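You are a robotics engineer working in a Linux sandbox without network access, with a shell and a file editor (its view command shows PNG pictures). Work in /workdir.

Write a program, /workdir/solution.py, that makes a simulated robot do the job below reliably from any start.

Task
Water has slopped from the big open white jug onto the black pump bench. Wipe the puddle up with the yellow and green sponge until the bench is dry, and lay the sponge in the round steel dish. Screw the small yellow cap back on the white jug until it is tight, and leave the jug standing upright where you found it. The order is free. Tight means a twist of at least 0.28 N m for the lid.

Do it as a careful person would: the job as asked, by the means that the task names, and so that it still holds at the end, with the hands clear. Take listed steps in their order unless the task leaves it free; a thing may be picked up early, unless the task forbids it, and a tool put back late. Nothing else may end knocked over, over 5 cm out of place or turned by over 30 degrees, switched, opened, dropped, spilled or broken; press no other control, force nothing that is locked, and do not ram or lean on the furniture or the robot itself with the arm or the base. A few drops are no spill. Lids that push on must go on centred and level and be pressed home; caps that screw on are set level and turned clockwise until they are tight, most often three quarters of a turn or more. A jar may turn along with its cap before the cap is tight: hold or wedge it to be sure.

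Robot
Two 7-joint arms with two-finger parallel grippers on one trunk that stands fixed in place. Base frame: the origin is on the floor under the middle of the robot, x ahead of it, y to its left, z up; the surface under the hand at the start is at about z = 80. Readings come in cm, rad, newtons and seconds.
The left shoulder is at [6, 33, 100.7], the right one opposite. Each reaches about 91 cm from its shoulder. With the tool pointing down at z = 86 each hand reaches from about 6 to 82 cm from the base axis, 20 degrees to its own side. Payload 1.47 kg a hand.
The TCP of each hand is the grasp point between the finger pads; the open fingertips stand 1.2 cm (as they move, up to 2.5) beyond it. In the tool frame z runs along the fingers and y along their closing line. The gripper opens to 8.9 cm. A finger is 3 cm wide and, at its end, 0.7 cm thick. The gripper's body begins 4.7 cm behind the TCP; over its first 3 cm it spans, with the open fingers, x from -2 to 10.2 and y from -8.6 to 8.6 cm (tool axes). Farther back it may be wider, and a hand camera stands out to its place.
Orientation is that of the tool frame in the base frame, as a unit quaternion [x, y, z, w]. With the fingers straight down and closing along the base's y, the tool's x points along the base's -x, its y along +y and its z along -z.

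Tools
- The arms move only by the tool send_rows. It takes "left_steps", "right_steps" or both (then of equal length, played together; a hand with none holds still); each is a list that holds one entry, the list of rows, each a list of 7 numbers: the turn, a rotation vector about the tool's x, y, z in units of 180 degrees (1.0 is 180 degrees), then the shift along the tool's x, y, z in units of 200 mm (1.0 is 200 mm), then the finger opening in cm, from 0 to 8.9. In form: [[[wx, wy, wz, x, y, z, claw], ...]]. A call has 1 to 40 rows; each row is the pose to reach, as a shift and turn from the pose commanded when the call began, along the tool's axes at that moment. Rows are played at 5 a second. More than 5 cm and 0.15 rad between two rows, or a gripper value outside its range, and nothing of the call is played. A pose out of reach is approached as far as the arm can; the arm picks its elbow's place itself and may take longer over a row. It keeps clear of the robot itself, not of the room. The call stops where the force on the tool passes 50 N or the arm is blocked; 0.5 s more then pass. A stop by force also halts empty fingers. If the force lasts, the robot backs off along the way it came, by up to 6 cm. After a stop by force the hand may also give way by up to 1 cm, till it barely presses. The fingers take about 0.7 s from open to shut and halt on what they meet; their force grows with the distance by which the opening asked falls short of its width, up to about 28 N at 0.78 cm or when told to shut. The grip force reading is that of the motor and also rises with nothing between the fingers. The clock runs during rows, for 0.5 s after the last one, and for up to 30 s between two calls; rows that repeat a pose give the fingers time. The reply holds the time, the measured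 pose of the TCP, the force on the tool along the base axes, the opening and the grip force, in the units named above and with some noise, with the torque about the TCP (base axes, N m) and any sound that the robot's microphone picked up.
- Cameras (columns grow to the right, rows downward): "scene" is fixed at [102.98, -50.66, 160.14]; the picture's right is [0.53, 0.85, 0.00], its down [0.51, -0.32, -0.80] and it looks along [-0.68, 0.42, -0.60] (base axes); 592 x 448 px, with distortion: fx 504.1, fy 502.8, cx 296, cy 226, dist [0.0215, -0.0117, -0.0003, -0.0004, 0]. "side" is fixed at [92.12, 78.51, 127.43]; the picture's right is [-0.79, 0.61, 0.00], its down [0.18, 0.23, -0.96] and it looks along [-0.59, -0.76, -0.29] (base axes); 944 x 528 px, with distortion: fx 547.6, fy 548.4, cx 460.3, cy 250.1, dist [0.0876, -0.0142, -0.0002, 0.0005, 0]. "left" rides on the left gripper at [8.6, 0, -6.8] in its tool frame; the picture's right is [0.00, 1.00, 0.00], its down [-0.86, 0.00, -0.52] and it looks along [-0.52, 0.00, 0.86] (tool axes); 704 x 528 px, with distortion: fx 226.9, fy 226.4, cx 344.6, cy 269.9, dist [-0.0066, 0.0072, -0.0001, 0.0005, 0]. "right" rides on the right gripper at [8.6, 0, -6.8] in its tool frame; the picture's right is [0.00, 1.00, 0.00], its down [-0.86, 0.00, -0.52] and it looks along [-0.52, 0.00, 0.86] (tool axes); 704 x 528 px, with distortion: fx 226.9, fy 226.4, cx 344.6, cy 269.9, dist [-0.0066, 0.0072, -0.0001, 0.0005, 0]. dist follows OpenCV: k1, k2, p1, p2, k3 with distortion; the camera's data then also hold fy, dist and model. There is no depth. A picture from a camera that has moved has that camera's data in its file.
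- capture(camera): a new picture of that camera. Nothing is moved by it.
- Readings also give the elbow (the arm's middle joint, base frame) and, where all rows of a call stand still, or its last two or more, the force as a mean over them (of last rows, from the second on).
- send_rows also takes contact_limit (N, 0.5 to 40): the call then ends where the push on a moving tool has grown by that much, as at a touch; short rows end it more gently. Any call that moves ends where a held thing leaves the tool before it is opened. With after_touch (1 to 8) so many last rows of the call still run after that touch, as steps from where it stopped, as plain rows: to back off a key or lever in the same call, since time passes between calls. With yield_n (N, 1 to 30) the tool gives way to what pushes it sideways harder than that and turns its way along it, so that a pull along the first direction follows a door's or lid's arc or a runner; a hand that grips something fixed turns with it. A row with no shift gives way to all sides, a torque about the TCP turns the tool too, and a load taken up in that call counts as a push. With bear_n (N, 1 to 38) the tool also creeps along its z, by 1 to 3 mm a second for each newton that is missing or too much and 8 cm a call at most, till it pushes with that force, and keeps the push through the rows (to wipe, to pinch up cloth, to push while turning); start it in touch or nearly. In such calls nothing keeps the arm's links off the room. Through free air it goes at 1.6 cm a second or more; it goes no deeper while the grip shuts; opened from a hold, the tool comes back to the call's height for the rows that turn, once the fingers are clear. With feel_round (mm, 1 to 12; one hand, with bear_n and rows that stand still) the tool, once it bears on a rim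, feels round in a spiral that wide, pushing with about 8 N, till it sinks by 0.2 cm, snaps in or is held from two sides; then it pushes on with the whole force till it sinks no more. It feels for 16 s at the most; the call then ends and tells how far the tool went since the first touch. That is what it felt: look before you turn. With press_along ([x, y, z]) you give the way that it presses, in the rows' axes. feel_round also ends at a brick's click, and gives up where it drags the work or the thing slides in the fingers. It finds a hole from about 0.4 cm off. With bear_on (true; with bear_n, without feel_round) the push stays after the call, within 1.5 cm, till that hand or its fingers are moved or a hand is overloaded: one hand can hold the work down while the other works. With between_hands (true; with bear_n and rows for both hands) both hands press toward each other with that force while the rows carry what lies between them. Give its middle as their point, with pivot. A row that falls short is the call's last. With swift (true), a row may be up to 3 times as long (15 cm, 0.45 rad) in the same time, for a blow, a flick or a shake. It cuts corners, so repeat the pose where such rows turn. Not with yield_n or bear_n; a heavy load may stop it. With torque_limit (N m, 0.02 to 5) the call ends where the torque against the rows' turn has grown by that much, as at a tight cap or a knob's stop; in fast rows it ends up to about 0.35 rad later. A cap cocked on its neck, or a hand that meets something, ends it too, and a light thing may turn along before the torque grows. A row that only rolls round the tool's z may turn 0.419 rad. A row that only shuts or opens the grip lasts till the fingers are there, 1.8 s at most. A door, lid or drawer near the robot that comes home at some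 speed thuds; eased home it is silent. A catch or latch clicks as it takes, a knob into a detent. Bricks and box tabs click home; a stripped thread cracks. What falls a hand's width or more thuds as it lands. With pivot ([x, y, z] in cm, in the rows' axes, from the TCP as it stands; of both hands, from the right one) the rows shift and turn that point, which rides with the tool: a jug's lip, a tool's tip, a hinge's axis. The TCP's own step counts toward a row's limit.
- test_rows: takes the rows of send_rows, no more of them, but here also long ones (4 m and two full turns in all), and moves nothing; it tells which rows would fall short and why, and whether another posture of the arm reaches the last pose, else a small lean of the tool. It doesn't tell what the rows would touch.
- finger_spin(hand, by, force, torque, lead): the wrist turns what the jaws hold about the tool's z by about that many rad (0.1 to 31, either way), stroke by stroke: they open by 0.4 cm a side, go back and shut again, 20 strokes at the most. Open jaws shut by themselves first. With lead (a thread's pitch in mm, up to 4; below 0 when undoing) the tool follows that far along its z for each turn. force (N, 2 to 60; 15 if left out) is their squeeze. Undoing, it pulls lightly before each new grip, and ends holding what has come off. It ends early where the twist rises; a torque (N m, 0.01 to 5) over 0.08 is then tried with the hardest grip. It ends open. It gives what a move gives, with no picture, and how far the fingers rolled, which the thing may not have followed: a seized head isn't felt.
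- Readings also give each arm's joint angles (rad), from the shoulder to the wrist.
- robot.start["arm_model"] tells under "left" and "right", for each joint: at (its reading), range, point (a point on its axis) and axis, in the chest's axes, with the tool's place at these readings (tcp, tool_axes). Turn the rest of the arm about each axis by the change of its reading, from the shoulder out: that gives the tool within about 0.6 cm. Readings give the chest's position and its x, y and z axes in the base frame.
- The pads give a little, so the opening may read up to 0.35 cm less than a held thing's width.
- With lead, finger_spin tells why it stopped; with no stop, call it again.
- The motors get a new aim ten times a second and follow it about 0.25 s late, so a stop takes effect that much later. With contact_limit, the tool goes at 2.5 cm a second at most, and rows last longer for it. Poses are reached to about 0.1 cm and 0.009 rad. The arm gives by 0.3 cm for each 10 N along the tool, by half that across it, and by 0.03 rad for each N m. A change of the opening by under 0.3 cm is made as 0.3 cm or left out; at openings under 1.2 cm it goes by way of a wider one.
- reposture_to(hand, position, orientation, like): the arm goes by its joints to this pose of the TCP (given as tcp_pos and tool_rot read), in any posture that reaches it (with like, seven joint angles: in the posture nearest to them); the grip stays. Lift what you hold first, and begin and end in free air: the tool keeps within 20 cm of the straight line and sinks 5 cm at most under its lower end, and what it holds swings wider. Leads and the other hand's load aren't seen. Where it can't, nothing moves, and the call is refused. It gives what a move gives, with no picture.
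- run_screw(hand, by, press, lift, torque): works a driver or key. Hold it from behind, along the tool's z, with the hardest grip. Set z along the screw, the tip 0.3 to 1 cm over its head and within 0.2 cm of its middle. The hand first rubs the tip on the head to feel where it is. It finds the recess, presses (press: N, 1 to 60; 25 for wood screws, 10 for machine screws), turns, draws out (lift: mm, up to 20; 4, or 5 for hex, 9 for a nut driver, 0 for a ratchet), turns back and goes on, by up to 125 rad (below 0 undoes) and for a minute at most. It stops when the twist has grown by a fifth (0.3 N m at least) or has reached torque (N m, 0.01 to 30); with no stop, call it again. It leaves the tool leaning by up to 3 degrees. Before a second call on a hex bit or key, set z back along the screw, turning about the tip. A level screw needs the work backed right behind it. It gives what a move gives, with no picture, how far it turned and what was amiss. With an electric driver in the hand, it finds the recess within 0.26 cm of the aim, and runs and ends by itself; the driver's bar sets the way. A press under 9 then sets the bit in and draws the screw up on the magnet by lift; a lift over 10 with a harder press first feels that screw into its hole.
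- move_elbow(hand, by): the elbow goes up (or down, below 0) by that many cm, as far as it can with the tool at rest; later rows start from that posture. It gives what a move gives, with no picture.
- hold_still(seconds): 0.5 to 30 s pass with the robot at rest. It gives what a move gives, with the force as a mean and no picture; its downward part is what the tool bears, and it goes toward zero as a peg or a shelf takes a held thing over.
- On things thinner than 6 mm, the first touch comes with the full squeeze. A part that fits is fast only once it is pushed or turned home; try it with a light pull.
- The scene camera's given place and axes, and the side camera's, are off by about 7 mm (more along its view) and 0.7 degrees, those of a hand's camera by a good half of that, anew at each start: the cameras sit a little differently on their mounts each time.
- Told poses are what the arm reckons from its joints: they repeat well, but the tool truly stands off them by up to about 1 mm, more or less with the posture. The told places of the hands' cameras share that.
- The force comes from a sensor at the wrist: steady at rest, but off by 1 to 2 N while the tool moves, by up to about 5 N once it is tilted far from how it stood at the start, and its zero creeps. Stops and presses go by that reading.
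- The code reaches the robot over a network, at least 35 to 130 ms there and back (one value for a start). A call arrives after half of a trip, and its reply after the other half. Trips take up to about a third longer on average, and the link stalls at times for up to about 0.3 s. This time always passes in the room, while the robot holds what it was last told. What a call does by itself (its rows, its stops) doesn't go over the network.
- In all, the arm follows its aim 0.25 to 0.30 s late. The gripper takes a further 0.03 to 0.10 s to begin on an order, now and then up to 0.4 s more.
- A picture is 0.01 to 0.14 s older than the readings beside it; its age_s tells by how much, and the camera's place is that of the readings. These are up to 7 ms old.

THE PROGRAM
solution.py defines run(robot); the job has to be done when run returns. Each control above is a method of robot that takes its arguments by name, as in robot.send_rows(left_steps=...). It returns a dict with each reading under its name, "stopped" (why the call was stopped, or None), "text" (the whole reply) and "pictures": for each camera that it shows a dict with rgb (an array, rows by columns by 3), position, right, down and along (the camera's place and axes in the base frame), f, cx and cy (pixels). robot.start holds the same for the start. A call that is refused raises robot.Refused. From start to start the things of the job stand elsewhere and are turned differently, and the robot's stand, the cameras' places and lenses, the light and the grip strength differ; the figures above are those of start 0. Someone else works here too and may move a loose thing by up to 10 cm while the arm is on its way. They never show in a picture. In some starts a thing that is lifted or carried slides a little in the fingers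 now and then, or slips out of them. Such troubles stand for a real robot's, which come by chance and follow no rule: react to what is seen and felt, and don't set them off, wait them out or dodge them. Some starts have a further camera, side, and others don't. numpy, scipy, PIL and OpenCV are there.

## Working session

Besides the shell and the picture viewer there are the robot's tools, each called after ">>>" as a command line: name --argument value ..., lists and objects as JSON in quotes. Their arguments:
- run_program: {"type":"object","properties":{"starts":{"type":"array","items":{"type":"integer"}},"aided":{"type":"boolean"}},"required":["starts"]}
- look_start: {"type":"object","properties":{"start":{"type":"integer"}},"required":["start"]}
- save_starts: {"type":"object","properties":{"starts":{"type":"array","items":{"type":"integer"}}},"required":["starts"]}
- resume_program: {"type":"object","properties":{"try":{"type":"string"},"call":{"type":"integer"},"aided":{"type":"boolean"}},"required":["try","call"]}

Start 0 reads:
clock: 0.0
left_tcp_pos: [31.7, 4.53, 128.42]
left_tool_rot: [0.0, 1.0, 0.0, 0.0]
left_contact_force: [0.0, 0.0, 0.0]
left_moment: [0.0, 0.0, 0.0]
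left_gripper_width: 8.88
left_gripper_force: 0.1
left_joint angles: [0.766, -0.037, 0.066, 1.117, 0.003, 2.059, -2.307]
left_elbow: [8.81, 29.9, 130.21]
right_tcp_pos: [26.67, -17.73, 129.95]
right_tool_rot: [-0.001, 1.0, -0.001, 0.001]
right_contact_force: [0.0, 0.0, 0.0]
right_moment: [0.0, 0.0, 0.0]
right_gripper_width: 8.88
right_gripper_force: 0.1
right_joint angles: [0.955, -0.414, -0.171, 1.405, -0.084, 2.142, -2.391]
right_elbow: [2.7, -39.31, 129.61]
chest position: [0.01, 0.01, 100.69]
chest axes: [[1.0, 0.0, 0.0], [0.0, 1.0, 0.0], [0.0, 0.0, 1.0]]
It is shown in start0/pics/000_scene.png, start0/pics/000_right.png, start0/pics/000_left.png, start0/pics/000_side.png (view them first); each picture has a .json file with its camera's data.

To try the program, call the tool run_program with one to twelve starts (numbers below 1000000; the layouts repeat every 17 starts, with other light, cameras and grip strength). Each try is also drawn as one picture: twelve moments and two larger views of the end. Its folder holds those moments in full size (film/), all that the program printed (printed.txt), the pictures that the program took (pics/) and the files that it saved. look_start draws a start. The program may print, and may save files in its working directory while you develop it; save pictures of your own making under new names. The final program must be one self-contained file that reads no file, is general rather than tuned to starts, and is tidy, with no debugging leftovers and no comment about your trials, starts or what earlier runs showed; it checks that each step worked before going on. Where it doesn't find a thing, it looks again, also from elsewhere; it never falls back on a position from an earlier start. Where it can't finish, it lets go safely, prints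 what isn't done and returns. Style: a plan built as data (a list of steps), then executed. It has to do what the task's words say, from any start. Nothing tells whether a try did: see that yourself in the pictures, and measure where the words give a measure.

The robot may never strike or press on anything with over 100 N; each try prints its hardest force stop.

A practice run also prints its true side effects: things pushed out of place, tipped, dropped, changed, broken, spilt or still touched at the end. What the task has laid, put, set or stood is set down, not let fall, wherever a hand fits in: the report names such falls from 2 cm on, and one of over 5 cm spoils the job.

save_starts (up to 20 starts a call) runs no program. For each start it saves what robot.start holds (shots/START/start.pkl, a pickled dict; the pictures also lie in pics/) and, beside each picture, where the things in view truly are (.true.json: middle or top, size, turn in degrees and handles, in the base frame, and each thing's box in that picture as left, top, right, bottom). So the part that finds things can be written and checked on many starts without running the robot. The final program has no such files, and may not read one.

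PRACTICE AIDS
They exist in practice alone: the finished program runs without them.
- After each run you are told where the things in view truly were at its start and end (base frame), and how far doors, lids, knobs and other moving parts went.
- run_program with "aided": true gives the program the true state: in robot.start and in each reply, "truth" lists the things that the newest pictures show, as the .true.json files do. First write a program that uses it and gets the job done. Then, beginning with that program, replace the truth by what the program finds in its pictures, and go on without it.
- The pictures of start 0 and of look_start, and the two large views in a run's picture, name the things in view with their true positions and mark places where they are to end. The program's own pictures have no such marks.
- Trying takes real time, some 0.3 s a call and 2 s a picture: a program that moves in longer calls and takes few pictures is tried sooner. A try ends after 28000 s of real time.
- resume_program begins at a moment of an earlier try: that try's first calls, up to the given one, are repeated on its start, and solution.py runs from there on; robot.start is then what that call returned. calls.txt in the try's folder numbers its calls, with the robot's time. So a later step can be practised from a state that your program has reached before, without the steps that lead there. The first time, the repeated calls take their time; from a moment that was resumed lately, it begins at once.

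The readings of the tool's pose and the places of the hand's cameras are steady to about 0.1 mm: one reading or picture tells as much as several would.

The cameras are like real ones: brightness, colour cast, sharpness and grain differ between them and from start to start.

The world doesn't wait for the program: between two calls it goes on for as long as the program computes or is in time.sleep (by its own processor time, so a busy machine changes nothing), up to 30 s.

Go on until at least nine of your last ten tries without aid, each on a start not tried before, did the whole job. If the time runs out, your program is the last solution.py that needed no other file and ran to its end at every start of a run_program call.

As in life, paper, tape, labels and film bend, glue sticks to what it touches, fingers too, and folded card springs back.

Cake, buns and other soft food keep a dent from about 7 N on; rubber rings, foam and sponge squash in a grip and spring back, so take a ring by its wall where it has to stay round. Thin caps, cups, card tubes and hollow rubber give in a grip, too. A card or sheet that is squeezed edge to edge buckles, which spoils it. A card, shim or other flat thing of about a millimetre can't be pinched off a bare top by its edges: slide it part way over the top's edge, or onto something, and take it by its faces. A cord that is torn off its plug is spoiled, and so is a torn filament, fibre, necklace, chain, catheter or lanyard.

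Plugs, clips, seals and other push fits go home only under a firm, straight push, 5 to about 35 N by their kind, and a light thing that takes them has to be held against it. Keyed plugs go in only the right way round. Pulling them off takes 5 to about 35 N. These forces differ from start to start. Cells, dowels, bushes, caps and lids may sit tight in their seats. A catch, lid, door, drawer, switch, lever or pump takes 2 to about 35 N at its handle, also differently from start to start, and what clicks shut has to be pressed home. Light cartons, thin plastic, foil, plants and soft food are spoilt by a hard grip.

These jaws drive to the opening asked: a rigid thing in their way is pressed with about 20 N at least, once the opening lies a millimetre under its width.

```bash
cd /workdir; ls -laR . | head -50; cat start0/pics/*.json; nproc; free -g; python3 -c "import cv2, scipy, numpy; print(cv2.__version__, scipy.__version__, numpy.__version__)"; python3 --version
```

```text
.:
total 16
drwxr-xr-x  4 agent agent 4096 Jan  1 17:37 .
drwxr-xr-x 22 root  root  4096 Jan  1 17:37 ..
drwxr-xr-x  2 agent agent 4096 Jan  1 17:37 pics
drwxr-xr-x  3 agent agent 4096 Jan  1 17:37 start0

./pics:
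total 8
drwxr-xr-x 2 agent agent 4096 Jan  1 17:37 .
drwxr-xr-x 4 agent agent 4096 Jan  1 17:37 ..

./start0:
total 12
drwxr-xr-x 3 agent agent 4096 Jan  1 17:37 .
drwxr-xr-x 4 agent agent 4096 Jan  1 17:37 ..
drwxr-xr-x 2 agent agent 4096 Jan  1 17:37 pics

./start0/pics:
total 2020
drwxr-xr-x 2 agent agent   4096 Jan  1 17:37 .
drwxr-xr-x 3 agent agent   4096 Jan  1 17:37 ..
-rw-r--r-- 1 agent agent    267 Jan  1  1970 000_left.json
-rw-r--r-- 1 agent agent 456742 Jan  1  1970 000_left.png
-rw-r--r-- 1 agent agent    273 Jan  1  1970 000_right.json
-rw-r--r-- 1 agent agent 567885 Jan  1  1970 000_right.png
-rw-r--r-- 1 agent agent    277 Jan  1  1970 000_scene.json
-rw-r--r-- 1 agent agent 354572 Jan  1  1970 000_scene.png
-rw-r--r-- 1 agent agent    275 Jan  1  1970 000_side.json
-rw-r--r-- 1 agent agent 658951 Jan  1  1970 000_side.png
{"position": [23.14, 4.54, 135.15], "right": [-0.0018, 1.0, 0.0], "down": [0.8561, 0.0015, 0.5169], "along": [0.5169, 0.001, -0.8561], "f": 226.9, "cx": 344.6, "cy": 269.9, "fy": 226.4, "dist": [-0.0066, 0.0072, -0.0001, 0.0005, 0], "model": "radial", "age_s": 0.082}{"position": [17.97, -17.75, 136.7], "right": [-0.0034, 1.0, -0.0013], "down": [0.8554, 0.0036, 0.5179], "along": [0.5179, 0.0006, -0.8554], "f": 226.9, "cx": 344.6, "cy": 269.9, "fy": 226.4, "dist": [-0.0066, 0.0072, -0.0001, 0.0005, 0], "model": "radial", "age_s": 0.086}{"position": [102.98, -50.66, 160.14], "right": [0.5295, 0.8483, 0.0], "down": [0.5106, -0.3187, -0.7986], "along": [-0.6775, 0.4229, -0.6018], "f": 504.1, "cx": 296.0, "cy": 226.0, "fy": 502.8, "dist": [0.0215, -0.0117, -0.0003, -0.0004, 0], "model": "radial", "age_s": 0.081}{"position": [92.12, 78.51, 127.43], "right": [-0.7889, 0.6146, 0.0], "down": [0.1763, 0.2264, -0.9579], "along": [-0.5887, -0.7557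, -0.2869], "f": 547.6, "cx": 460.3, "cy": 250.1, "fy": 548.4, "dist": [0.0876, -0.0142, -0.0002, 0.0005, 0], "model": "radial", "age_s": 0.105}2
               total        used        free      shared  buff/cache   available
Mem:               3           0           3           0           0           3
Swap:              0           0           0
4.12.0 1.16.1 2.3.5
Python 3.13.15
```

View /workdir/start0/pics/000_scene.png

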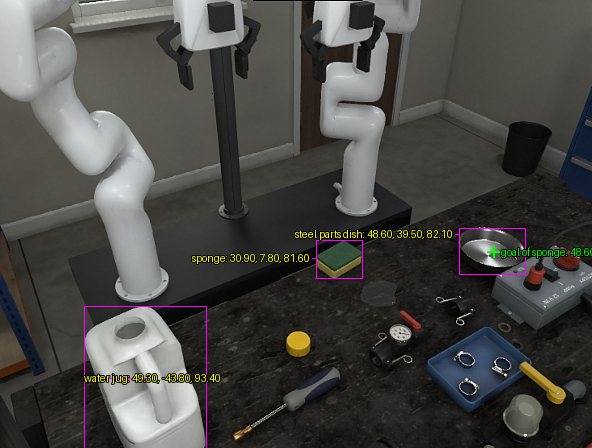

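View /workdir/start0/pics/000_right.png

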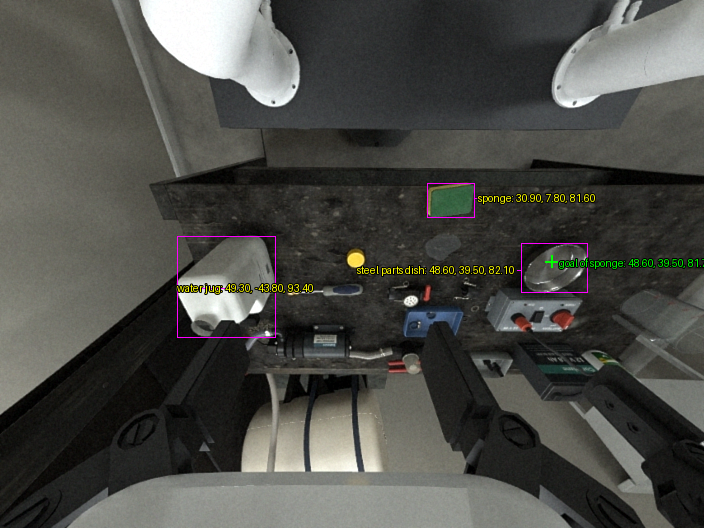

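View /workdir/start0/pics/000_left.png

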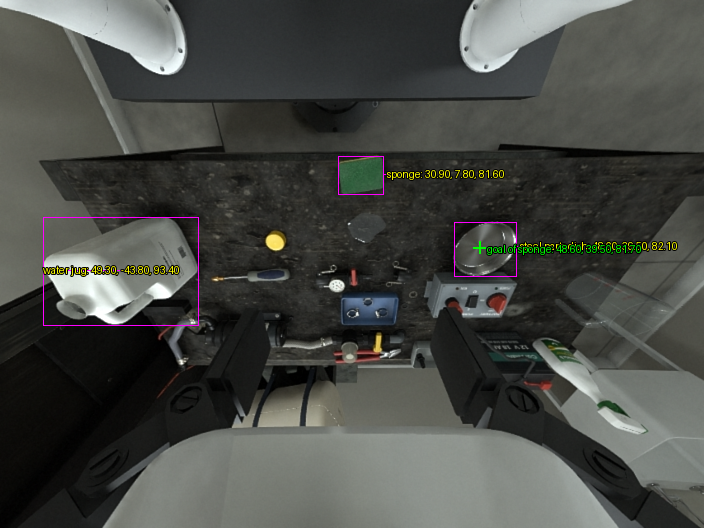

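View /workdir/start0/pics/000_side.png

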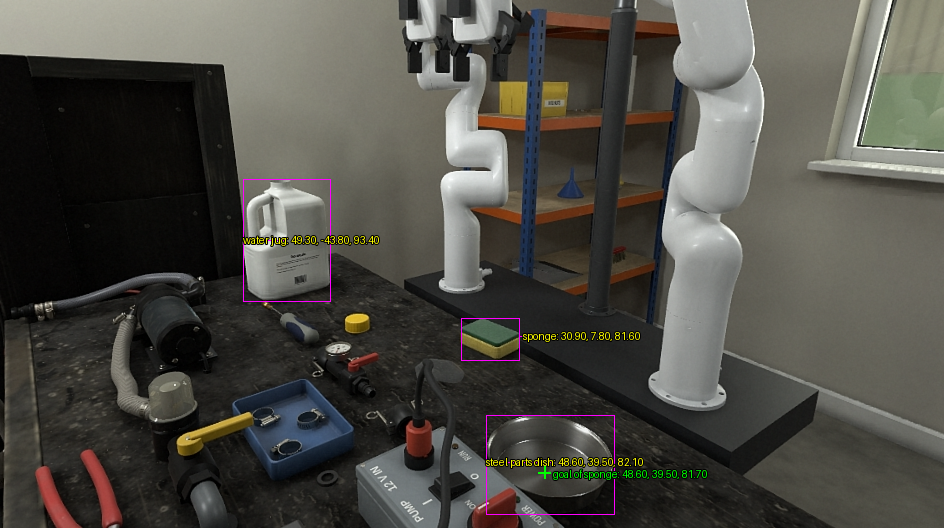

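>>> save_starts --starts '[0,1,2,3,4,5,6,7,8,9,10,11,12,13,14,15,16]'

```text
shots/0: start.pkl, pics/000_scene.true.json, pics/000_right.true.json, pics/000_left.true.json, pics/000_side.true.json
shots/1: start.pkl, pics/000_scene.true.json, pics/000_right.true.json, pics/000_left.true.json, pics/000_side.true.json
shots/2: start.pkl, pics/000_scene.true.json, pics/000_right.true.json, pics/000_left.true.json, pics/000_side.true.json
shots/3: start.pkl, pics/000_scene.true.json, pics/000_right.true.json, pics/000_left.true.json, pics/000_side.true.json
shots/4: start.pkl, pics/000_scene.true.json, pics/000_right.true.json, pics/000_left.true.json, pics/000_side.true.json
shots/5: start.pkl, pics/000_scene.true.json, pics/000_right.true.json, pics/000_left.true.json, pics/000_side.true.json
shots/6: start.pkl, pics/000_scene.true.json, pics/000_right.true.json, pics/000_left.true.json, pics/000_side.true.json
shots/7: start.pkl, pics/000_scene.true.json, pics/000_right.true.json, pics/000_left.true.json, pics/000_side.true.json
shots/8: start.pkl, pics/000_scene.true.json, pics/000_right.true.json, pics/000_left.true.json, pics/000_side.true.json
shots/9: start.pkl, pics/000_scene.true.json, pics/000_right.true.json, pics/000_left.true.json, pics/000_side.true.json
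shots/10: start.pkl, pics/000_scene.true.json, pics/000_right.true.json, pics/000_left.true.json, pics/000_side.true.json
shots/11: start.pkl, pics/000_scene.true.json, pics/000_right.true.json, pics/000_left.true.json, pics/000_side.true.json
shots/12: start.pkl, pics/000_scene.true.json, pics/000_right.true.json, pics/000_left.true.json, pics/000_side.true.json
shots/13: start.pkl, pics/000_scene.true.json, pics/000_right.true.json, pics/000_left.true.json, pics/000_side.true.json
shots/14: start.pkl, pics/000_scene.true.json, pics/000_right.true.json, pics/000_left.true.json, pics/000_side.true.json
shots/15: start.pkl, pics/000_scene.true.json, pics/000_right.true.json, pics/000_left.true.json, pics/000_side.true.json
shots/16: start.pkl, pics/000_scene.true.json, pics/000_right.true.json, pics/000_left.true.json, pics/000_side.true.json
```

```bash
cd /workdir; ls -R shots/0; cat shots/0/pics/000_left.true.json; echo; python3 -c "
import pickle, numpy as np
d=pickle.load(open('shots/0/start.pkl','rb'))
for k,v in d.items():
    if k=='pictures':
        for c,p in v.items(): print(c,{kk:(vv if kk!='rgb' else vv.shape) for kk,vv in p.items()})
    else: print(k,':',v)
"
```

```text
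shots/0:
pics
start.pkl

shots/0/pics:
000_left.json
000_left.png
000_left.true.json
000_right.json
000_right.png
000_right.true.json
000_scene.json
000_scene.png
000_scene.true.json
000_side.json
000_side.png
000_side.true.json
{"time_s": 0.0, "things": [{"name": "sponge", "centre": [30.9, 7.8, 81.6], "corners": [[27.3, 11.8, 81.7], [28.6, 2.9, 80.3], [34.5, 3.8, 81.7], [33.2, 12.7, 82.9]], "top_z": 83.2, "box": [338, 156, 383, 194]}, {"name": "steel parts dish", "centre": [48.6, 39.5, 82.1], "size": [15.0, 14.6, 4.2], "yaw": -147.0, "tilt": 0, "foot_top_z": [80.0, 84.2], "box": [454, 222, 516, 276]}, {"name": "water jug", "centre": [49.3, -43.8, 93.4], "size": [17.0, 11.8, 26.8], "yaw": 4.0, "tilt": 0, "foot_top_z": [80.0, 106.8], "handles": [[56.2, -43.3, 97.1]], "box": [43, 217, 198, 325]}]}
stopped : None
text : clock: 0.0
left_tcp_pos: [31.7, 4.53, 128.42]
left_tool_rot: [0.0, 1.0, 0.0, 0.0]
left_contact_force: [0.0, 0.0, 0.0]
left_moment: [0.0, 0.0, 0.0]
left_gripper_width: 8.88
left_gripper_force: 0.1
left_joint angles: [0.766, -0.037, 0.066, 1.117, 0.003, 2.059, -2.307]
left_elbow: [8.81, 29.9, 130.21]
right_tcp_pos: [26.67, -17.73, 129.95]
right_tool_rot: [-0.001, 1.0, -0.001, 0.001]
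right_contact_force: [0.0, 0.0, 0.0]
right_moment: [0.0, 0.0, 0.0]
right_gripper_width: 8.88
right_gripper_force: 0.1
right_joint angles: [0.955, -0.414, -0.171, 1.405, -0.084, 2.142, -2.391]
right_elbow: [2.7, -39.31, 129.61]
chest position: [0.01, 0.01, 100.69]
chest axes: [[1.0, 0.0, 0.0], [0.0, 1.0, 0.0], [0.0, 0.0, 1.0]]
clock : 0.0
left_tcp_pos : [31.7, 4.53, 128.42]
left_tool_rot : [0.0, 1.0, 0.0, 0.0]
left_contact_force : [0.0, 0.0, 0.0]
left_moment : [0.0, 0.0, 0.0]
left_gripper_width : 8.88
left_gripper_force : 0.1
left_joint angles : [0.766, -0.037, 0.066, 1.117, 0.003, 2.059, -2.307]
left_elbow : [8.81, 29.9, 130.21]
right_tcp_pos : [26.67, -17.73, 129.95]
right_tool_rot : [-0.001, 1.0, -0.001, 0.001]
right_contact_force : [0.0, 0.0, 0.0]
right_moment : [0.0, 0.0, 0.0]
right_gripper_width : 8.88
right_gripper_force : 0.1
right_joint angles : [0.955, -0.414, -0.171, 1.405, -0.084, 2.142, -2.391]
right_elbow : [2.7, -39.31, 129.61]
chest position : [0.01, 0.01, 100.69]
chest axes : [[1.0, 0.0, 0.0], [0.0, 1.0, 0.0], [0.0, 0.0, 1.0]]
scene {'position': array([102.98, -50.66, 160.14]), 'right': array([0.5295, 0.8483, 0.    ]), 'down': array([ 0.5106, -0.3187, -0.7986]), 'along': array([-0.6775,  0.4229, -0.6018]), 'f': 504.1, 'cx': 296.0, 'cy': 226.0, 'fy': 502.8, 'dist': array([ 0.0215, -0.0117, -0.0003, -0.0004,  0.    ]), 'model': 'radial', 'age_s': 0.081, 'rgb': (448, 592, 3)}
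right {'position': array([ 17.97, -17.75, 136.7 ]), 'right': array([-0.0034,  1.    , -0.0013]), 'down': array([0.8554, 0.0036, 0.5179]), 'along': array([ 5.179e-01,  6.000e-04, -8.554e-01]), 'f': 226.9, 'cx': 344.6, 'cy': 269.9, 'fy': 226.4, 'dist': array([-0.0066,  0.0072, -0.0001,  0.0005,  0.    ]), 'model': 'radial', 'age_s': 0.086, 'rgb': (528, 704, 3)}
left {'position': array([ 23.14,   4.54, 135.15]), 'right': array([-0.0018,  1.    ,  0.    ]), 'down': array([0.8561, 0.0015, 0.5169]), 'along': array([ 0.5169,  0.001 , -0.8561]), 'f': 226.9, 'cx': 344.6, 'cy': 269.9, 'fy': 226.4, 'dist': array([-0.0066,  0.0072, -0.0001,  0.0005,  0.    ]), 'model': 'radial', 'age_s': 0.082, 'rgb': (528, 704, 3)}
side {'position': array([ 92.12,  78.51, 127.43]), 'right': array([-0.7889,  0.6146,  0.    ]), 'down': array([ 0.1763,  0.2264, -0.9579]), 'along': array([-0.5887, -0.7557, -0.2869]), 'f': 547.6, 'cx': 460.3, 'cy': 250.1, 'fy': 548.4, 'dist': array([ 0.0876, -0.0142, -0.0002,  0.0005,  0.    ]), 'model': 'radial', 'age_s': 0.105, 'rgb': (528, 944, 3)}
arm_model : {'left': {'at': [0.7669, -0.03648, 0.06615, 1.11788, 0.00279, 2.06036, -2.30767], 'range': [[-3.05433, 3.05433], [-2.02458, 2.05949], [-3.05433, 3.05433], [-0.05236, 3.15905], [-3.05433, 3.05433], [-1.65806, 3.10669], [-3.05433, 3.05433]], 'point': [[6.0, 33.0, 0.0], [6.0, 33.0, 0.0], [5.23, 33.74, 29.28], [8.76, 29.86, 29.47], [26.6, 10.15, 52.41], [26.6, 10.15, 52.41], [31.7, 4.52, 42.71]], 'axis': [[0.0, 0.0, -1.0], [0.694, 0.72, 0.0], [0.0263, -0.0253, -0.9993], [0.74, 0.6727, 0.0024], [-0.5929, 0.6539, -0.4701], [0.7408, 0.6717, -0.0001], [0.0001, 0.0, 1.0]], 'slides': [False, False, False, False, False, False, False], 'tcp': [31.7, 4.52, 27.73], 'tool_axes': [[-1.0, 0.0004, 0.0001], [0.0004, 1.0, 0.0], [-0.0001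, 0.0, -1.0]]}, 'right': {'at': [0.95382, -0.41312, -0.17191, 1.40569, -0.0836, 2.14239, -2.39162], 'range': [[-3.05433, 3.05433], [-2.02458, 2.05949], [-3.05433, 3.05433], [-0.05236, 3.15905], [-3.05433, 3.05433], [-1.65806, 3.10669], [-3.05433, 3.05433]], 'point': [[6.0, -33.0, 0.0], [6.0, -33.0, 0.0], [-0.81, -42.6, 26.83], [2.67, -39.25, 28.91], [21.09, -22.89, 53.93], [21.09, -22.89, 53.93], [26.65, -17.71, 44.23]], 'axis': [[0.0, 0.0, 1.0], [-0.8157, 0.5785, 0.0], [-0.2323, -0.3275, 0.9159], [-0.7131, 0.6977, 0.0687], [0.6143, 0.5746, 0.5408], [-0.6823, 0.731, -0.0016], [0.001, -0.0013, -1.0]], 'slides': [False, False, False, False, False, False, False], 'tcp': [26.67, -17.73, 29.25], 'tool_axes': [[-1.0, -0.0011, -0.001], [-0.0011, 1.0, -0.0013], [0.001, -0.0013, -1.0]]}}
```

```bash
cd /workdir; cat > summ.py <<'E'
import pickle, json, numpy as np, cv2, sys
ims=[];ims2=[];ims3=[]
for s in range(17):
    d=pickle.load(open(f'shots/{s}/start.pkl','rb'))
    th={}
    for c in d['pictures']:
        for t in json.load(open(f'shots/{s}/pics/000_{c}.true.json'))['things']:
            th[t['name']]=t
    print(s,d['left_tcp_pos'],d['right_tcp_pos'],d['chest position'],list(d['pictures']), d['pictures']['scene']['position'],d['pictures']['left']['rgb'].shape,d['pictures']['left']['f'])
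    for n,t in th.items(): print('    ',{k:v for k,v in t.items() if k!='box'})
    ims.append(d['pictures']['left']['rgb']);ims2.append(d['pictures']['scene']['rgb'])
def mont(ims,name,cols,sz):
    ims=[cv2.resize(i,sz,interpolation=cv2.INTER_AREA) for i in ims]
    while len(ims)%cols: ims.append(ims[0]*0)
    cv2.imwrite(name,np.vstack([np.hstack(ims[i:i+cols]) for i in range(0,len(ims),cols)])[:,:,::-1])
mont(ims[:9],'pics/m_left_a.png',3,(704,528));mont(ims[9:],'pics/m_left_b.png',3,(704,528))
mont(ims2[:9],'pics/m_scene_a.png',3,(592,448));mont(ims2[9:],'pics/m_scene_b.png',3,(592,448))
E
python3 summ.py
```

```text
0 [31.7, 4.53, 128.42] [26.67, -17.73, 129.95] [0.01, 0.01, 100.69] ['scene', 'right', 'left', 'side'] [102.98 -50.66 160.14] (528, 704, 3) 226.9
     {'name': 'sponge', 'centre': [30.9, 7.8, 81.6], 'corners': [[27.3, 11.8, 81.7], [28.6, 2.9, 80.3], [34.5, 3.8, 81.7], [33.2, 12.7, 82.9]], 'top_z': 83.2}
     {'name': 'steel parts dish', 'centre': [48.6, 39.5, 82.1], 'size': [15.0, 14.6, 4.2], 'yaw': -147.0, 'tilt': 0, 'foot_top_z': [80.0, 84.2]}
     {'name': 'water jug', 'centre': [49.3, -43.8, 93.4], 'size': [17.0, 11.8, 26.8], 'yaw': 4.0, 'tilt': 0, 'foot_top_z': [80.0, 106.8], 'handles': [[56.2, -43.3, 97.1]]}
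1 [30.4, 10.14, 129.78] [34.95, -17.8, 122.94] [-0.01, -0.03, 100.7] ['scene', 'right', 'left', 'side'] [104.43  30.13 166.01] (528, 704, 3) 226.9
     {'name': 'sponge', 'centre': [42.3, -4.6, 81.6], 'corners': [[37.3, -6.6, 80.3], [42.2, -10.0, 81.7], [47.3, -2.6, 82.9], [42.4, 0.8, 81.7]], 'top_z': 83.2}
     {'name': 'steel parts dish', 'centre': [54.4, 29.1, 82.1], 'size': [15.0, 14.6, 4.2], 'yaw': 110.0, 'tilt': 0, 'foot_top_z': [80.0, 84.2]}
     {'name': 'water jug', 'centre': [47.0, -31.3, 93.4], 'size': [17.0, 11.8, 26.8], 'yaw': -166.0, 'tilt': 0, 'foot_top_z': [80.0, 106.8], 'handles': [[40.3, -33.0, 97.1]]}
2 [32.0, -1.2, 122.9] [25.26, -19.63, 133.6] [0.01, -0.01, 100.7] ['scene', 'right', 'left', 'side'] [ 92.84  60.38 157.66] (528, 704, 3) 226.9
     {'name': 'sponge', 'centre': [43.0, -18.6, 81.6], 'corners': [[38.6, -21.7, 80.3], [44.2, -23.8, 80.3], [47.4, -15.5, 81.7], [41.8, -13.3, 80.3]], 'top_z': 83.2}
     {'name': 'steel parts dish', 'centre': [53.1, 29.5, 82.1], 'size': [15.0, 14.6, 4.2], 'yaw': -129.0, 'tilt': 0, 'foot_top_z': [80.0, 84.2]}
     {'name': 'water jug', 'centre': [43.7, -45.7, 93.4], 'size': [17.0, 11.8, 26.8], 'yaw': 52.0, 'tilt': 0, 'foot_top_z': [80.0, 106.8], 'handles': [[48.0, -40.2, 97.1]]}
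3 [46.01, 5.76, 122.91] [31.78, -22.93, 128.34] [0.02, 0.0, 100.69] ['scene', 'right', 'left', 'side'] [144.89  27.4  199.81] (528, 704, 3) 226.9
     {'name': 'sponge', 'centre': [53.1, -15.5, 81.6], 'corners': [[48.2, -17.7, 81.7], [57.0, -19.2, 82.9], [58.0, -13.3, 80.3], [49.2, -11.8, 80.3]], 'top_z': 83.2}
     {'name': 'steel parts dish', 'centre': [54.8, 43.7, 82.1], 'size': [15.0, 14.6, 4.2], 'yaw': -81.0, 'tilt': 0, 'foot_top_z': [80.0, 84.2]}
     {'name': 'water jug', 'centre': [51.3, -43.4, 93.4], 'size': [17.0, 11.8, 26.8], 'yaw': -39.0, 'tilt': 0, 'foot_top_z': [80.0, 106.8], 'handles': [[56.7, -47.8, 97.1]]}
4 [31.57, 5.38, 122.93] [32.0, -22.64, 126.08] [-0.0, -0.01, 100.69] ['scene', 'right', 'left', 'side'] [ 93.75  82.52 204.84] (528, 704, 3) 226.9
     {'name': 'sponge', 'centre': [53.3, -14.2, 81.6], 'corners': [[48.8, -17.2, 80.3], [54.3, -19.5, 80.3], [57.8, -11.2, 81.7], [52.3, -8.9, 80.3]], 'top_z': 83.2}
     {'name': 'steel parts dish', 'centre': [55.4, 41.7, 82.1], 'size': [15.0, 14.6, 4.2], 'yaw': 131.0, 'tilt': 0, 'foot_top_z': [80.0, 84.2]}
     {'name': 'water jug', 'centre': [51.7, -30.0, 93.4], 'size': [17.0, 11.8, 26.8], 'yaw': -10.0, 'tilt': 0, 'foot_top_z': [80.0, 106.8], 'handles': [[58.6, -31.1, 97.1]]}
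5 [39.09, 2.46, 128.39] [29.36, -25.92, 128.85] [0.01, -0.01, 100.71] ['scene', 'right', 'left', 'side'] [ 90.97 -45.2  189.23] (528, 704, 3) 226.9
     {'name': 'sponge', 'centre': [51.8, -8.2, 81.6], 'corners': [[47.9, -11.9, 82.9], [53.8, -13.2, 80.3], [55.7, -4.4, 80.3], [49.8, -3.2, 80.3]], 'top_z': 83.2}
     {'name': 'steel parts dish', 'centre': [47.2, 36.3, 82.1], 'size': [15.0, 14.6, 4.2], 'yaw': 143.0, 'tilt': 0, 'foot_top_z': [80.0, 84.2]}
     {'name': 'water jug', 'centre': [45.0, -51.0, 93.4], 'size': [17.0, 11.8, 26.8], 'yaw': 161.0, 'tilt': 0, 'foot_top_z': [80.0, 106.8], 'handles': [[38.5, -48.7, 97.1]]}
6 [45.91, 5.92, 122.9] [30.63, -24.36, 126.77] [-0.02, -0.01, 100.7] ['scene', 'right', 'left', 'side'] [ 86.34 -30.54 184.79] (528, 704, 3) 226.9
     {'name': 'sponge', 'centre': [32.1, -17.9, 81.6], 'corners': [[28.0, -14.4, 80.3], [30.4, -23.0, 80.3], [36.2, -21.4, 80.3], [33.8, -12.8, 81.7]], 'top_z': 83.2}
     {'name': 'steel parts dish', 'centre': [49.0, 28.9, 82.1], 'size': [15.0, 14.6, 4.2], 'yaw': -40.0, 'tilt': 0, 'foot_top_z': [80.0, 84.2]}
     {'name': 'water jug', 'centre': [42.0, -39.3, 93.4], 'size': [17.0, 11.8, 26.8], 'yaw': 117.0, 'tilt': 0, 'foot_top_z': [80.0, 106.8], 'handles': [[38.8, -33.1, 97.1]]}
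     {'name': 'test valve lever', 'centre': [56.6, -3.5, 84.5], 'handles': [[55.1, -3.6, 84.5]], 'moves': 'turns', 'axis': [0.0, 0.0, -1.0], 'pivot': [58.1, -3.4, 83.8], 'now': 0.0, 'shut_open': [0.0, 90.0]}
     {'name': 'battery plug', 'centre': [63.5, 23.7, 89.3], 'size': [2.8, 2.7, 5.5], 'yaw': 90.0, 'tilt': 0, 'foot_top_z': [86.5, 92.0]}
     {'name': 'dust cap second cam lever', 'centre': [54.9, 9.8, 81.8], 'handles': [[54.5, 8.3, 81.8]], 'moves': 'turns', 'axis': [0.0, 0.0, -1.0], 'pivot': [55.7, 11.7, 81.8], 'now': -0.0, 'shut_open': [0.0, 125.0]}
     {'name': 'dust cap', 'centre': [57.5, 10.1, 81.8], 'size': [3.7, 3.7, 4.8], 'yaw': -10.0, 'tilt': 90, 'foot_top_z': [80.0, 83.7]}
     {'name': 'dust cap first cam lever', 'centre': [59.9, 8.9, 81.8], 'handles': [[59.7, 7.4, 81.8]], 'moves': 'turns', 'axis': [0.0, 0.0, 1.0], 'pivot': [59.8, 11.0, 81.8], 'now': -0.0, 'shut_open': [0.0, 125.0]}
     {'name': 'battery lead', 'centre': [69.4, 34.3, 98.7], 'corners': [[63.4, 23.5, 93.8], [63.4, 23.5, 93.8], [81.3, 44.0, 97.3], [78.7, 44.0, 97.3]], 'top_z': 102.0}
     {'name': 'gauge coupler', 'centre': [58.2, -6.0, 82.7], 'size': [4.1, 5.4, 16.0], 'yaw': -177.0, 'tilt': 90, 'foot_top_z': [80.0, 85.3]}
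7 [38.68, 5.98, 122.89] [33.09, -20.91, 122.9] [0.0, 0.01, 100.7] ['scene', 'right', 'left', 'side'] [114.63  15.73 177.57] (528, 704, 3) 226.9
     {'name': 'sponge', 'centre': [56.1, -6.0, 81.6], 'corners': [[50.9, -7.2, 80.3], [59.3, -10.3, 80.3], [61.3, -4.7, 80.3], [53.0, -1.6, 81.7]], 'top_z': 83.2}
     {'name': 'steel parts dish', 'centre': [60.2, 32.1, 82.1], 'size': [15.0, 14.6, 4.2], 'yaw': -38.0, 'tilt': 0, 'foot_top_z': [80.0, 84.2]}
     {'name': 'water jug', 'centre': [47.0, -44.3, 93.4], 'size': [17.0, 11.8, 26.8], 'yaw': 132.0, 'tilt': 0, 'foot_top_z': [80.0, 106.8], 'handles': [[42.4, -39.1, 97.1]]}
8 [37.83, 10.17, 122.89] [34.25, -19.12, 127.67] [-0.01, 0.0, 100.7] ['scene', 'right', 'left', 'side'] [124.13  15.69 173.96] (528, 704, 3) 226.9
     {'name': 'sponge', 'centre': [66.4, -3.5, 81.6], 'corners': [[61.9, -6.5, 80.3], [67.5, -8.8, 81.7], [70.9, -0.5, 82.9], [65.3, 1.8, 81.7]], 'top_z': 83.2}
     {'name': 'steel parts dish', 'centre': [63.9, 45.4, 82.1], 'size': [15.0, 14.6, 4.2], 'yaw': -20.0, 'tilt': 0, 'foot_top_z': [80.0, 84.2]}
     {'name': 'water jug', 'centre': [53.1, -31.8, 93.4], 'size': [17.0, 11.8, 26.8], 'yaw': -92.0, 'tilt': 0, 'foot_top_z': [80.0, 106.8], 'handles': [[52.8, -38.7, 97.1]]}
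9 [46.28, 0.97, 122.88] [27.8, -27.59, 125.11] [0.0, -0.0, 100.68] ['scene', 'right', 'left', 'side'] [126.05 -19.49 160.41] (528, 704, 3) 226.9
     {'name': 'sponge', 'centre': [58.4, -7.1, 81.6], 'corners': [[53.0, -6.9, 80.3], [60.3, -12.1, 80.3], [63.8, -7.3, 80.3], [56.5, -2.0, 81.7]], 'top_z': 83.2}
     {'name': 'steel parts dish', 'centre': [45.1, 27.5, 82.1], 'size': [15.0, 14.6, 4.2], 'yaw': 104.0, 'tilt': 0, 'foot_top_z': [80.0, 84.2]}
     {'name': 'water jug', 'centre': [49.0, -49.6, 93.4], 'size': [17.0, 11.8, 26.8], 'yaw': -152.0, 'tilt': 0, 'foot_top_z': [80.0, 106.8], 'handles': [[42.9, -52.9, 97.1]]}
     {'name': 'test valve lever', 'centre': [66.6, 1.5, 84.5], 'handles': [[65.1, 1.5, 84.5]], 'moves': 'turns', 'axis': [0.0, 0.0, -1.0], 'pivot': [68.1, 1.6, 83.8], 'now': 0.0, 'shut_open': [0.0, 90.0]}
10 [38.1, 9.16, 122.85] [26.45, -18.0, 129.36] [-0.0, -0.0, 100.7] ['scene', 'right', 'left', 'side'] [119.79  -7.31 180.41] (528, 704, 3) 226.9
     {'name': 'sponge', 'centre': [51.4, -8.3, 81.6], 'corners': [[46.9, -5.4, 81.7], [50.4, -13.6, 82.9], [55.9, -11.3, 80.3], [52.4, -3.0, 80.3]], 'top_z': 83.2}
     {'name': 'steel parts dish', 'centre': [42.2, 50.6, 82.1], 'size': [15.0, 14.6, 4.2], 'yaw': -171.0, 'tilt': 0, 'foot_top_z': [80.0, 84.2]}
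     {'name': 'water jug', 'centre': [48.1, -50.6, 93.4], 'size': [17.0, 11.8, 26.8], 'yaw': 25.0, 'tilt': 0, 'foot_top_z': [80.0, 106.8], 'handles': [[54.4, -47.7, 97.1]]}
11 [46.28, 0.72, 122.84] [22.4, -22.86, 132.83] [0.01, -0.01, 100.69] ['scene', 'right', 'left', 'side'] [102.56  13.36 173.27] (528, 704, 3) 226.9
     {'name': 'sponge', 'centre': [40.2, -22.9, 81.6], 'corners': [[35.3, -25.2, 80.3], [44.2, -26.5, 81.7], [45.1, -20.6, 80.3], [36.2, -19.3, 80.3]], 'top_z': 83.2}
     {'name': 'steel parts dish', 'centre': [44.2, 19.2, 82.1], 'size': [15.0, 14.6, 4.2], 'yaw': 72.0, 'tilt': 0, 'foot_top_z': [80.0, 84.2]}
     {'name': 'water jug', 'centre': [47.4, -56.5, 93.4], 'size': [17.0, 11.8, 26.8], 'yaw': 14.0, 'tilt': 0, 'foot_top_z': [80.0, 106.8], 'handles': [[54.2, -54.9, 97.1]]}
     {'name': 'test valve lever', 'centre': [61.6, -3.5, 84.5], 'handles': [[60.1, -3.6, 84.5]], 'moves': 'turns', 'axis': [0.0, 0.0, -1.0], 'pivot': [63.1, -3.4, 83.8], 'now': 0.0, 'shut_open': [0.0, 90.0]}
     {'name': 'gauge needle', 'centre': [63.3, -8.1, 85.5], 'moves': 'turns', 'axis': [0.0, 0.0, -1.0], 'pivot': [63.3, -8.1, 85.4], 'now': 0.0, 'shut_open': [0.0, 270.0]}
     {'name': 'dust cap second cam lever', 'centre': [59.9, 9.8, 81.8], 'handles': [[59.5, 8.3, 81.8]], 'moves': 'turns', 'axis': [0.0, 0.0, -1.0], 'pivot': [60.7, 11.7, 81.8], 'now': -0.0, 'shut_open': [0.0, 125.0]}
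     {'name': 'gauge coupler', 'centre': [63.2, -6.0, 82.7], 'size': [4.1, 5.4, 16.0], 'yaw': -177.0, 'tilt': 90, 'foot_top_z': [80.0, 85.3]}
12 [31.63, 4.96, 125.97] [33.25, -20.64, 128.08] [0.0, 0.01, 100.68] ['scene', 'right', 'left', 'side'] [102.87  -0.93 183.96] (528, 704, 3) 226.9
     {'name': 'sponge', 'centre': [39.2, -17.7, 81.6], 'corners': [[34.0, -19.2, 80.3], [38.6, -23.1, 80.3], [44.4, -16.3, 81.7], [39.8, -12.3, 80.3]], 'top_z': 83.2}
     {'name': 'steel parts dish', 'centre': [42.9, 38.7, 82.1], 'size': [15.0, 14.6, 4.2], 'yaw': -167.0, 'tilt': 0, 'foot_top_z': [80.0, 84.2]}
     {'name': 'water jug', 'centre': [49.9, -42.7, 93.4], 'size': [17.0, 11.8, 26.8], 'yaw': 104.0, 'tilt': 0, 'foot_top_z': [80.0, 106.8], 'handles': [[48.2, -36.0, 97.1]]}
13 [38.77, 5.12, 128.43] [29.36, -25.94, 125.29] [0.01, 0.0, 100.72] ['scene', 'right', 'left', 'side'] [ 59.99 -80.6  154.4 ] (528, 704, 3) 226.9
     {'name': 'sponge', 'centre': [42.6, -7.2, 81.6], 'corners': [[39.0, -3.2, 80.3], [40.3, -12.1, 82.9], [46.2, -11.2, 80.3], [44.9, -2.3, 80.3]], 'top_z': 83.2}
     {'name': 'steel parts dish', 'centre': [48.0, 26.1, 82.1], 'size': [15.0, 14.6, 4.2], 'yaw': 61.0, 'tilt': 0, 'foot_top_z': [80.0, 84.2]}
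     {'name': 'water jug', 'centre': [44.7, -35.2, 93.4], 'size': [17.0, 11.8, 26.8], 'yaw': -154.0, 'tilt': 0, 'foot_top_z': [80.0, 106.8], 'handles': [[38.4, -38.2, 97.1]]}
14 [45.99, 5.2, 122.89] [32.39, -21.9, 122.93] [0.01, 0.0, 100.7] ['scene', 'right', 'left', 'side'] [117.18  39.19 174.16] (528, 704, 3) 226.9
     {'name': 'sponge', 'centre': [44.5, -16.3, 81.6], 'corners': [[39.6, -14.0, 80.3], [40.5, -19.9, 80.3], [49.4, -18.6, 82.9], [48.5, -12.7, 80.3]], 'top_z': 83.2}
     {'name': 'steel parts dish', 'centre': [51.1, 52.8, 82.1], 'size': [15.0, 14.6, 4.2], 'yaw': 101.0, 'tilt': 0, 'foot_top_z': [80.0, 84.2]}
     {'name': 'water jug', 'centre': [48.6, -43.4, 93.4], 'size': [17.0, 11.8, 26.8], 'yaw': 38.0, 'tilt': 0, 'foot_top_z': [80.0, 106.8], 'handles': [[54.0, -39.1, 97.1]]}
     {'name': 'test valve lever', 'centre': [66.6, 1.5, 84.5], 'handles': [[65.1, 1.4, 84.5]], 'moves': 'turns', 'axis': [0.0, 0.0, -1.0], 'pivot': [68.1, 1.6, 83.8], 'now': 0.0, 'shut_open': [0.0, 90.0]}
15 [31.51, 5.97, 125.58] [24.43, -20.68, 132.82] [0.01, -0.01, 100.71] ['scene', 'right', 'left', 'side'] [ 88.71  58.05 178.23] (528, 704, 3) 226.9
     {'name': 'sponge', 'centre': [52.9, -6.3, 81.6], 'corners': [[49.7, -1.9, 81.7], [50.1, -10.9, 82.9], [56.1, -10.6, 80.3], [55.7, -1.7, 80.3]], 'top_z': 83.2}
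     {'name': 'steel parts dish', 'centre': [53.5, 42.2, 82.1], 'size': [15.0, 14.6, 4.2], 'yaw': -83.0, 'tilt': 0, 'foot_top_z': [80.0, 84.2]}
     {'name': 'water jug', 'centre': [41.4, -53.2, 93.4], 'size': [17.0, 11.8, 26.8], 'yaw': -92.0, 'tilt': 0, 'foot_top_z': [80.0, 106.8], 'handles': [[41.1, -60.1, 97.1]]}
16 [46.24, 1.27, 122.88] [22.18, -23.07, 132.08] [-0.01, 0.0, 100.72] ['scene', 'right', 'left', 'side'] [ 97.61 -10.68 176.74] (528, 704, 3) 226.9
     {'name': 'sponge', 'centre': [37.2, -14.1, 81.6], 'corners': [[31.9, -15.0, 80.3], [36.0, -19.4, 81.7], [42.5, -13.2, 82.9], [38.4, -8.8, 81.7]], 'top_z': 83.2}
     {'name': 'steel parts dish', 'centre': [48.8, 21.5, 82.1], 'size': [15.0, 14.6, 4.2], 'yaw': 117.0, 'tilt': 0, 'foot_top_z': [80.0, 84.2]}
     {'name': 'water jug', 'centre': [41.6, -38.8, 93.4], 'size': [17.0, 11.8, 26.8], 'yaw': 101.0, 'tilt': 0, 'foot_top_z': [80.0, 106.8], 'handles': [[40.3, -32.0, 97.1]]}
     {'name': 'test valve lever', 'centre': [61.6, -3.5, 84.5], 'handles': [[60.1, -3.6, 84.5]], 'moves': 'turns', 'axis': [0.0, 0.0, -1.0], 'pivot': [63.1, -3.4, 83.8], 'now': 0.0, 'shut_open': [0.0, 90.0]}
     {'name': 'dust cap second cam lever', 'centre': [59.9, 9.8, 81.8], 'handles': [[59.5, 8.3, 81.8]], 'moves': 'turns', 'axis': [0.0, 0.0, -1.0], 'pivot': [60.7, 11.7, 81.8], 'now': -0.0, 'shut_open': [0.0, 125.0]}
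     {'name': 'gauge coupler', 'centre': [63.2, -6.0, 82.7], 'size': [4.1, 5.4, 16.0], 'yaw': -177.0, 'tilt': 90, 'foot_top_z': [80.0, 85.3]}
```

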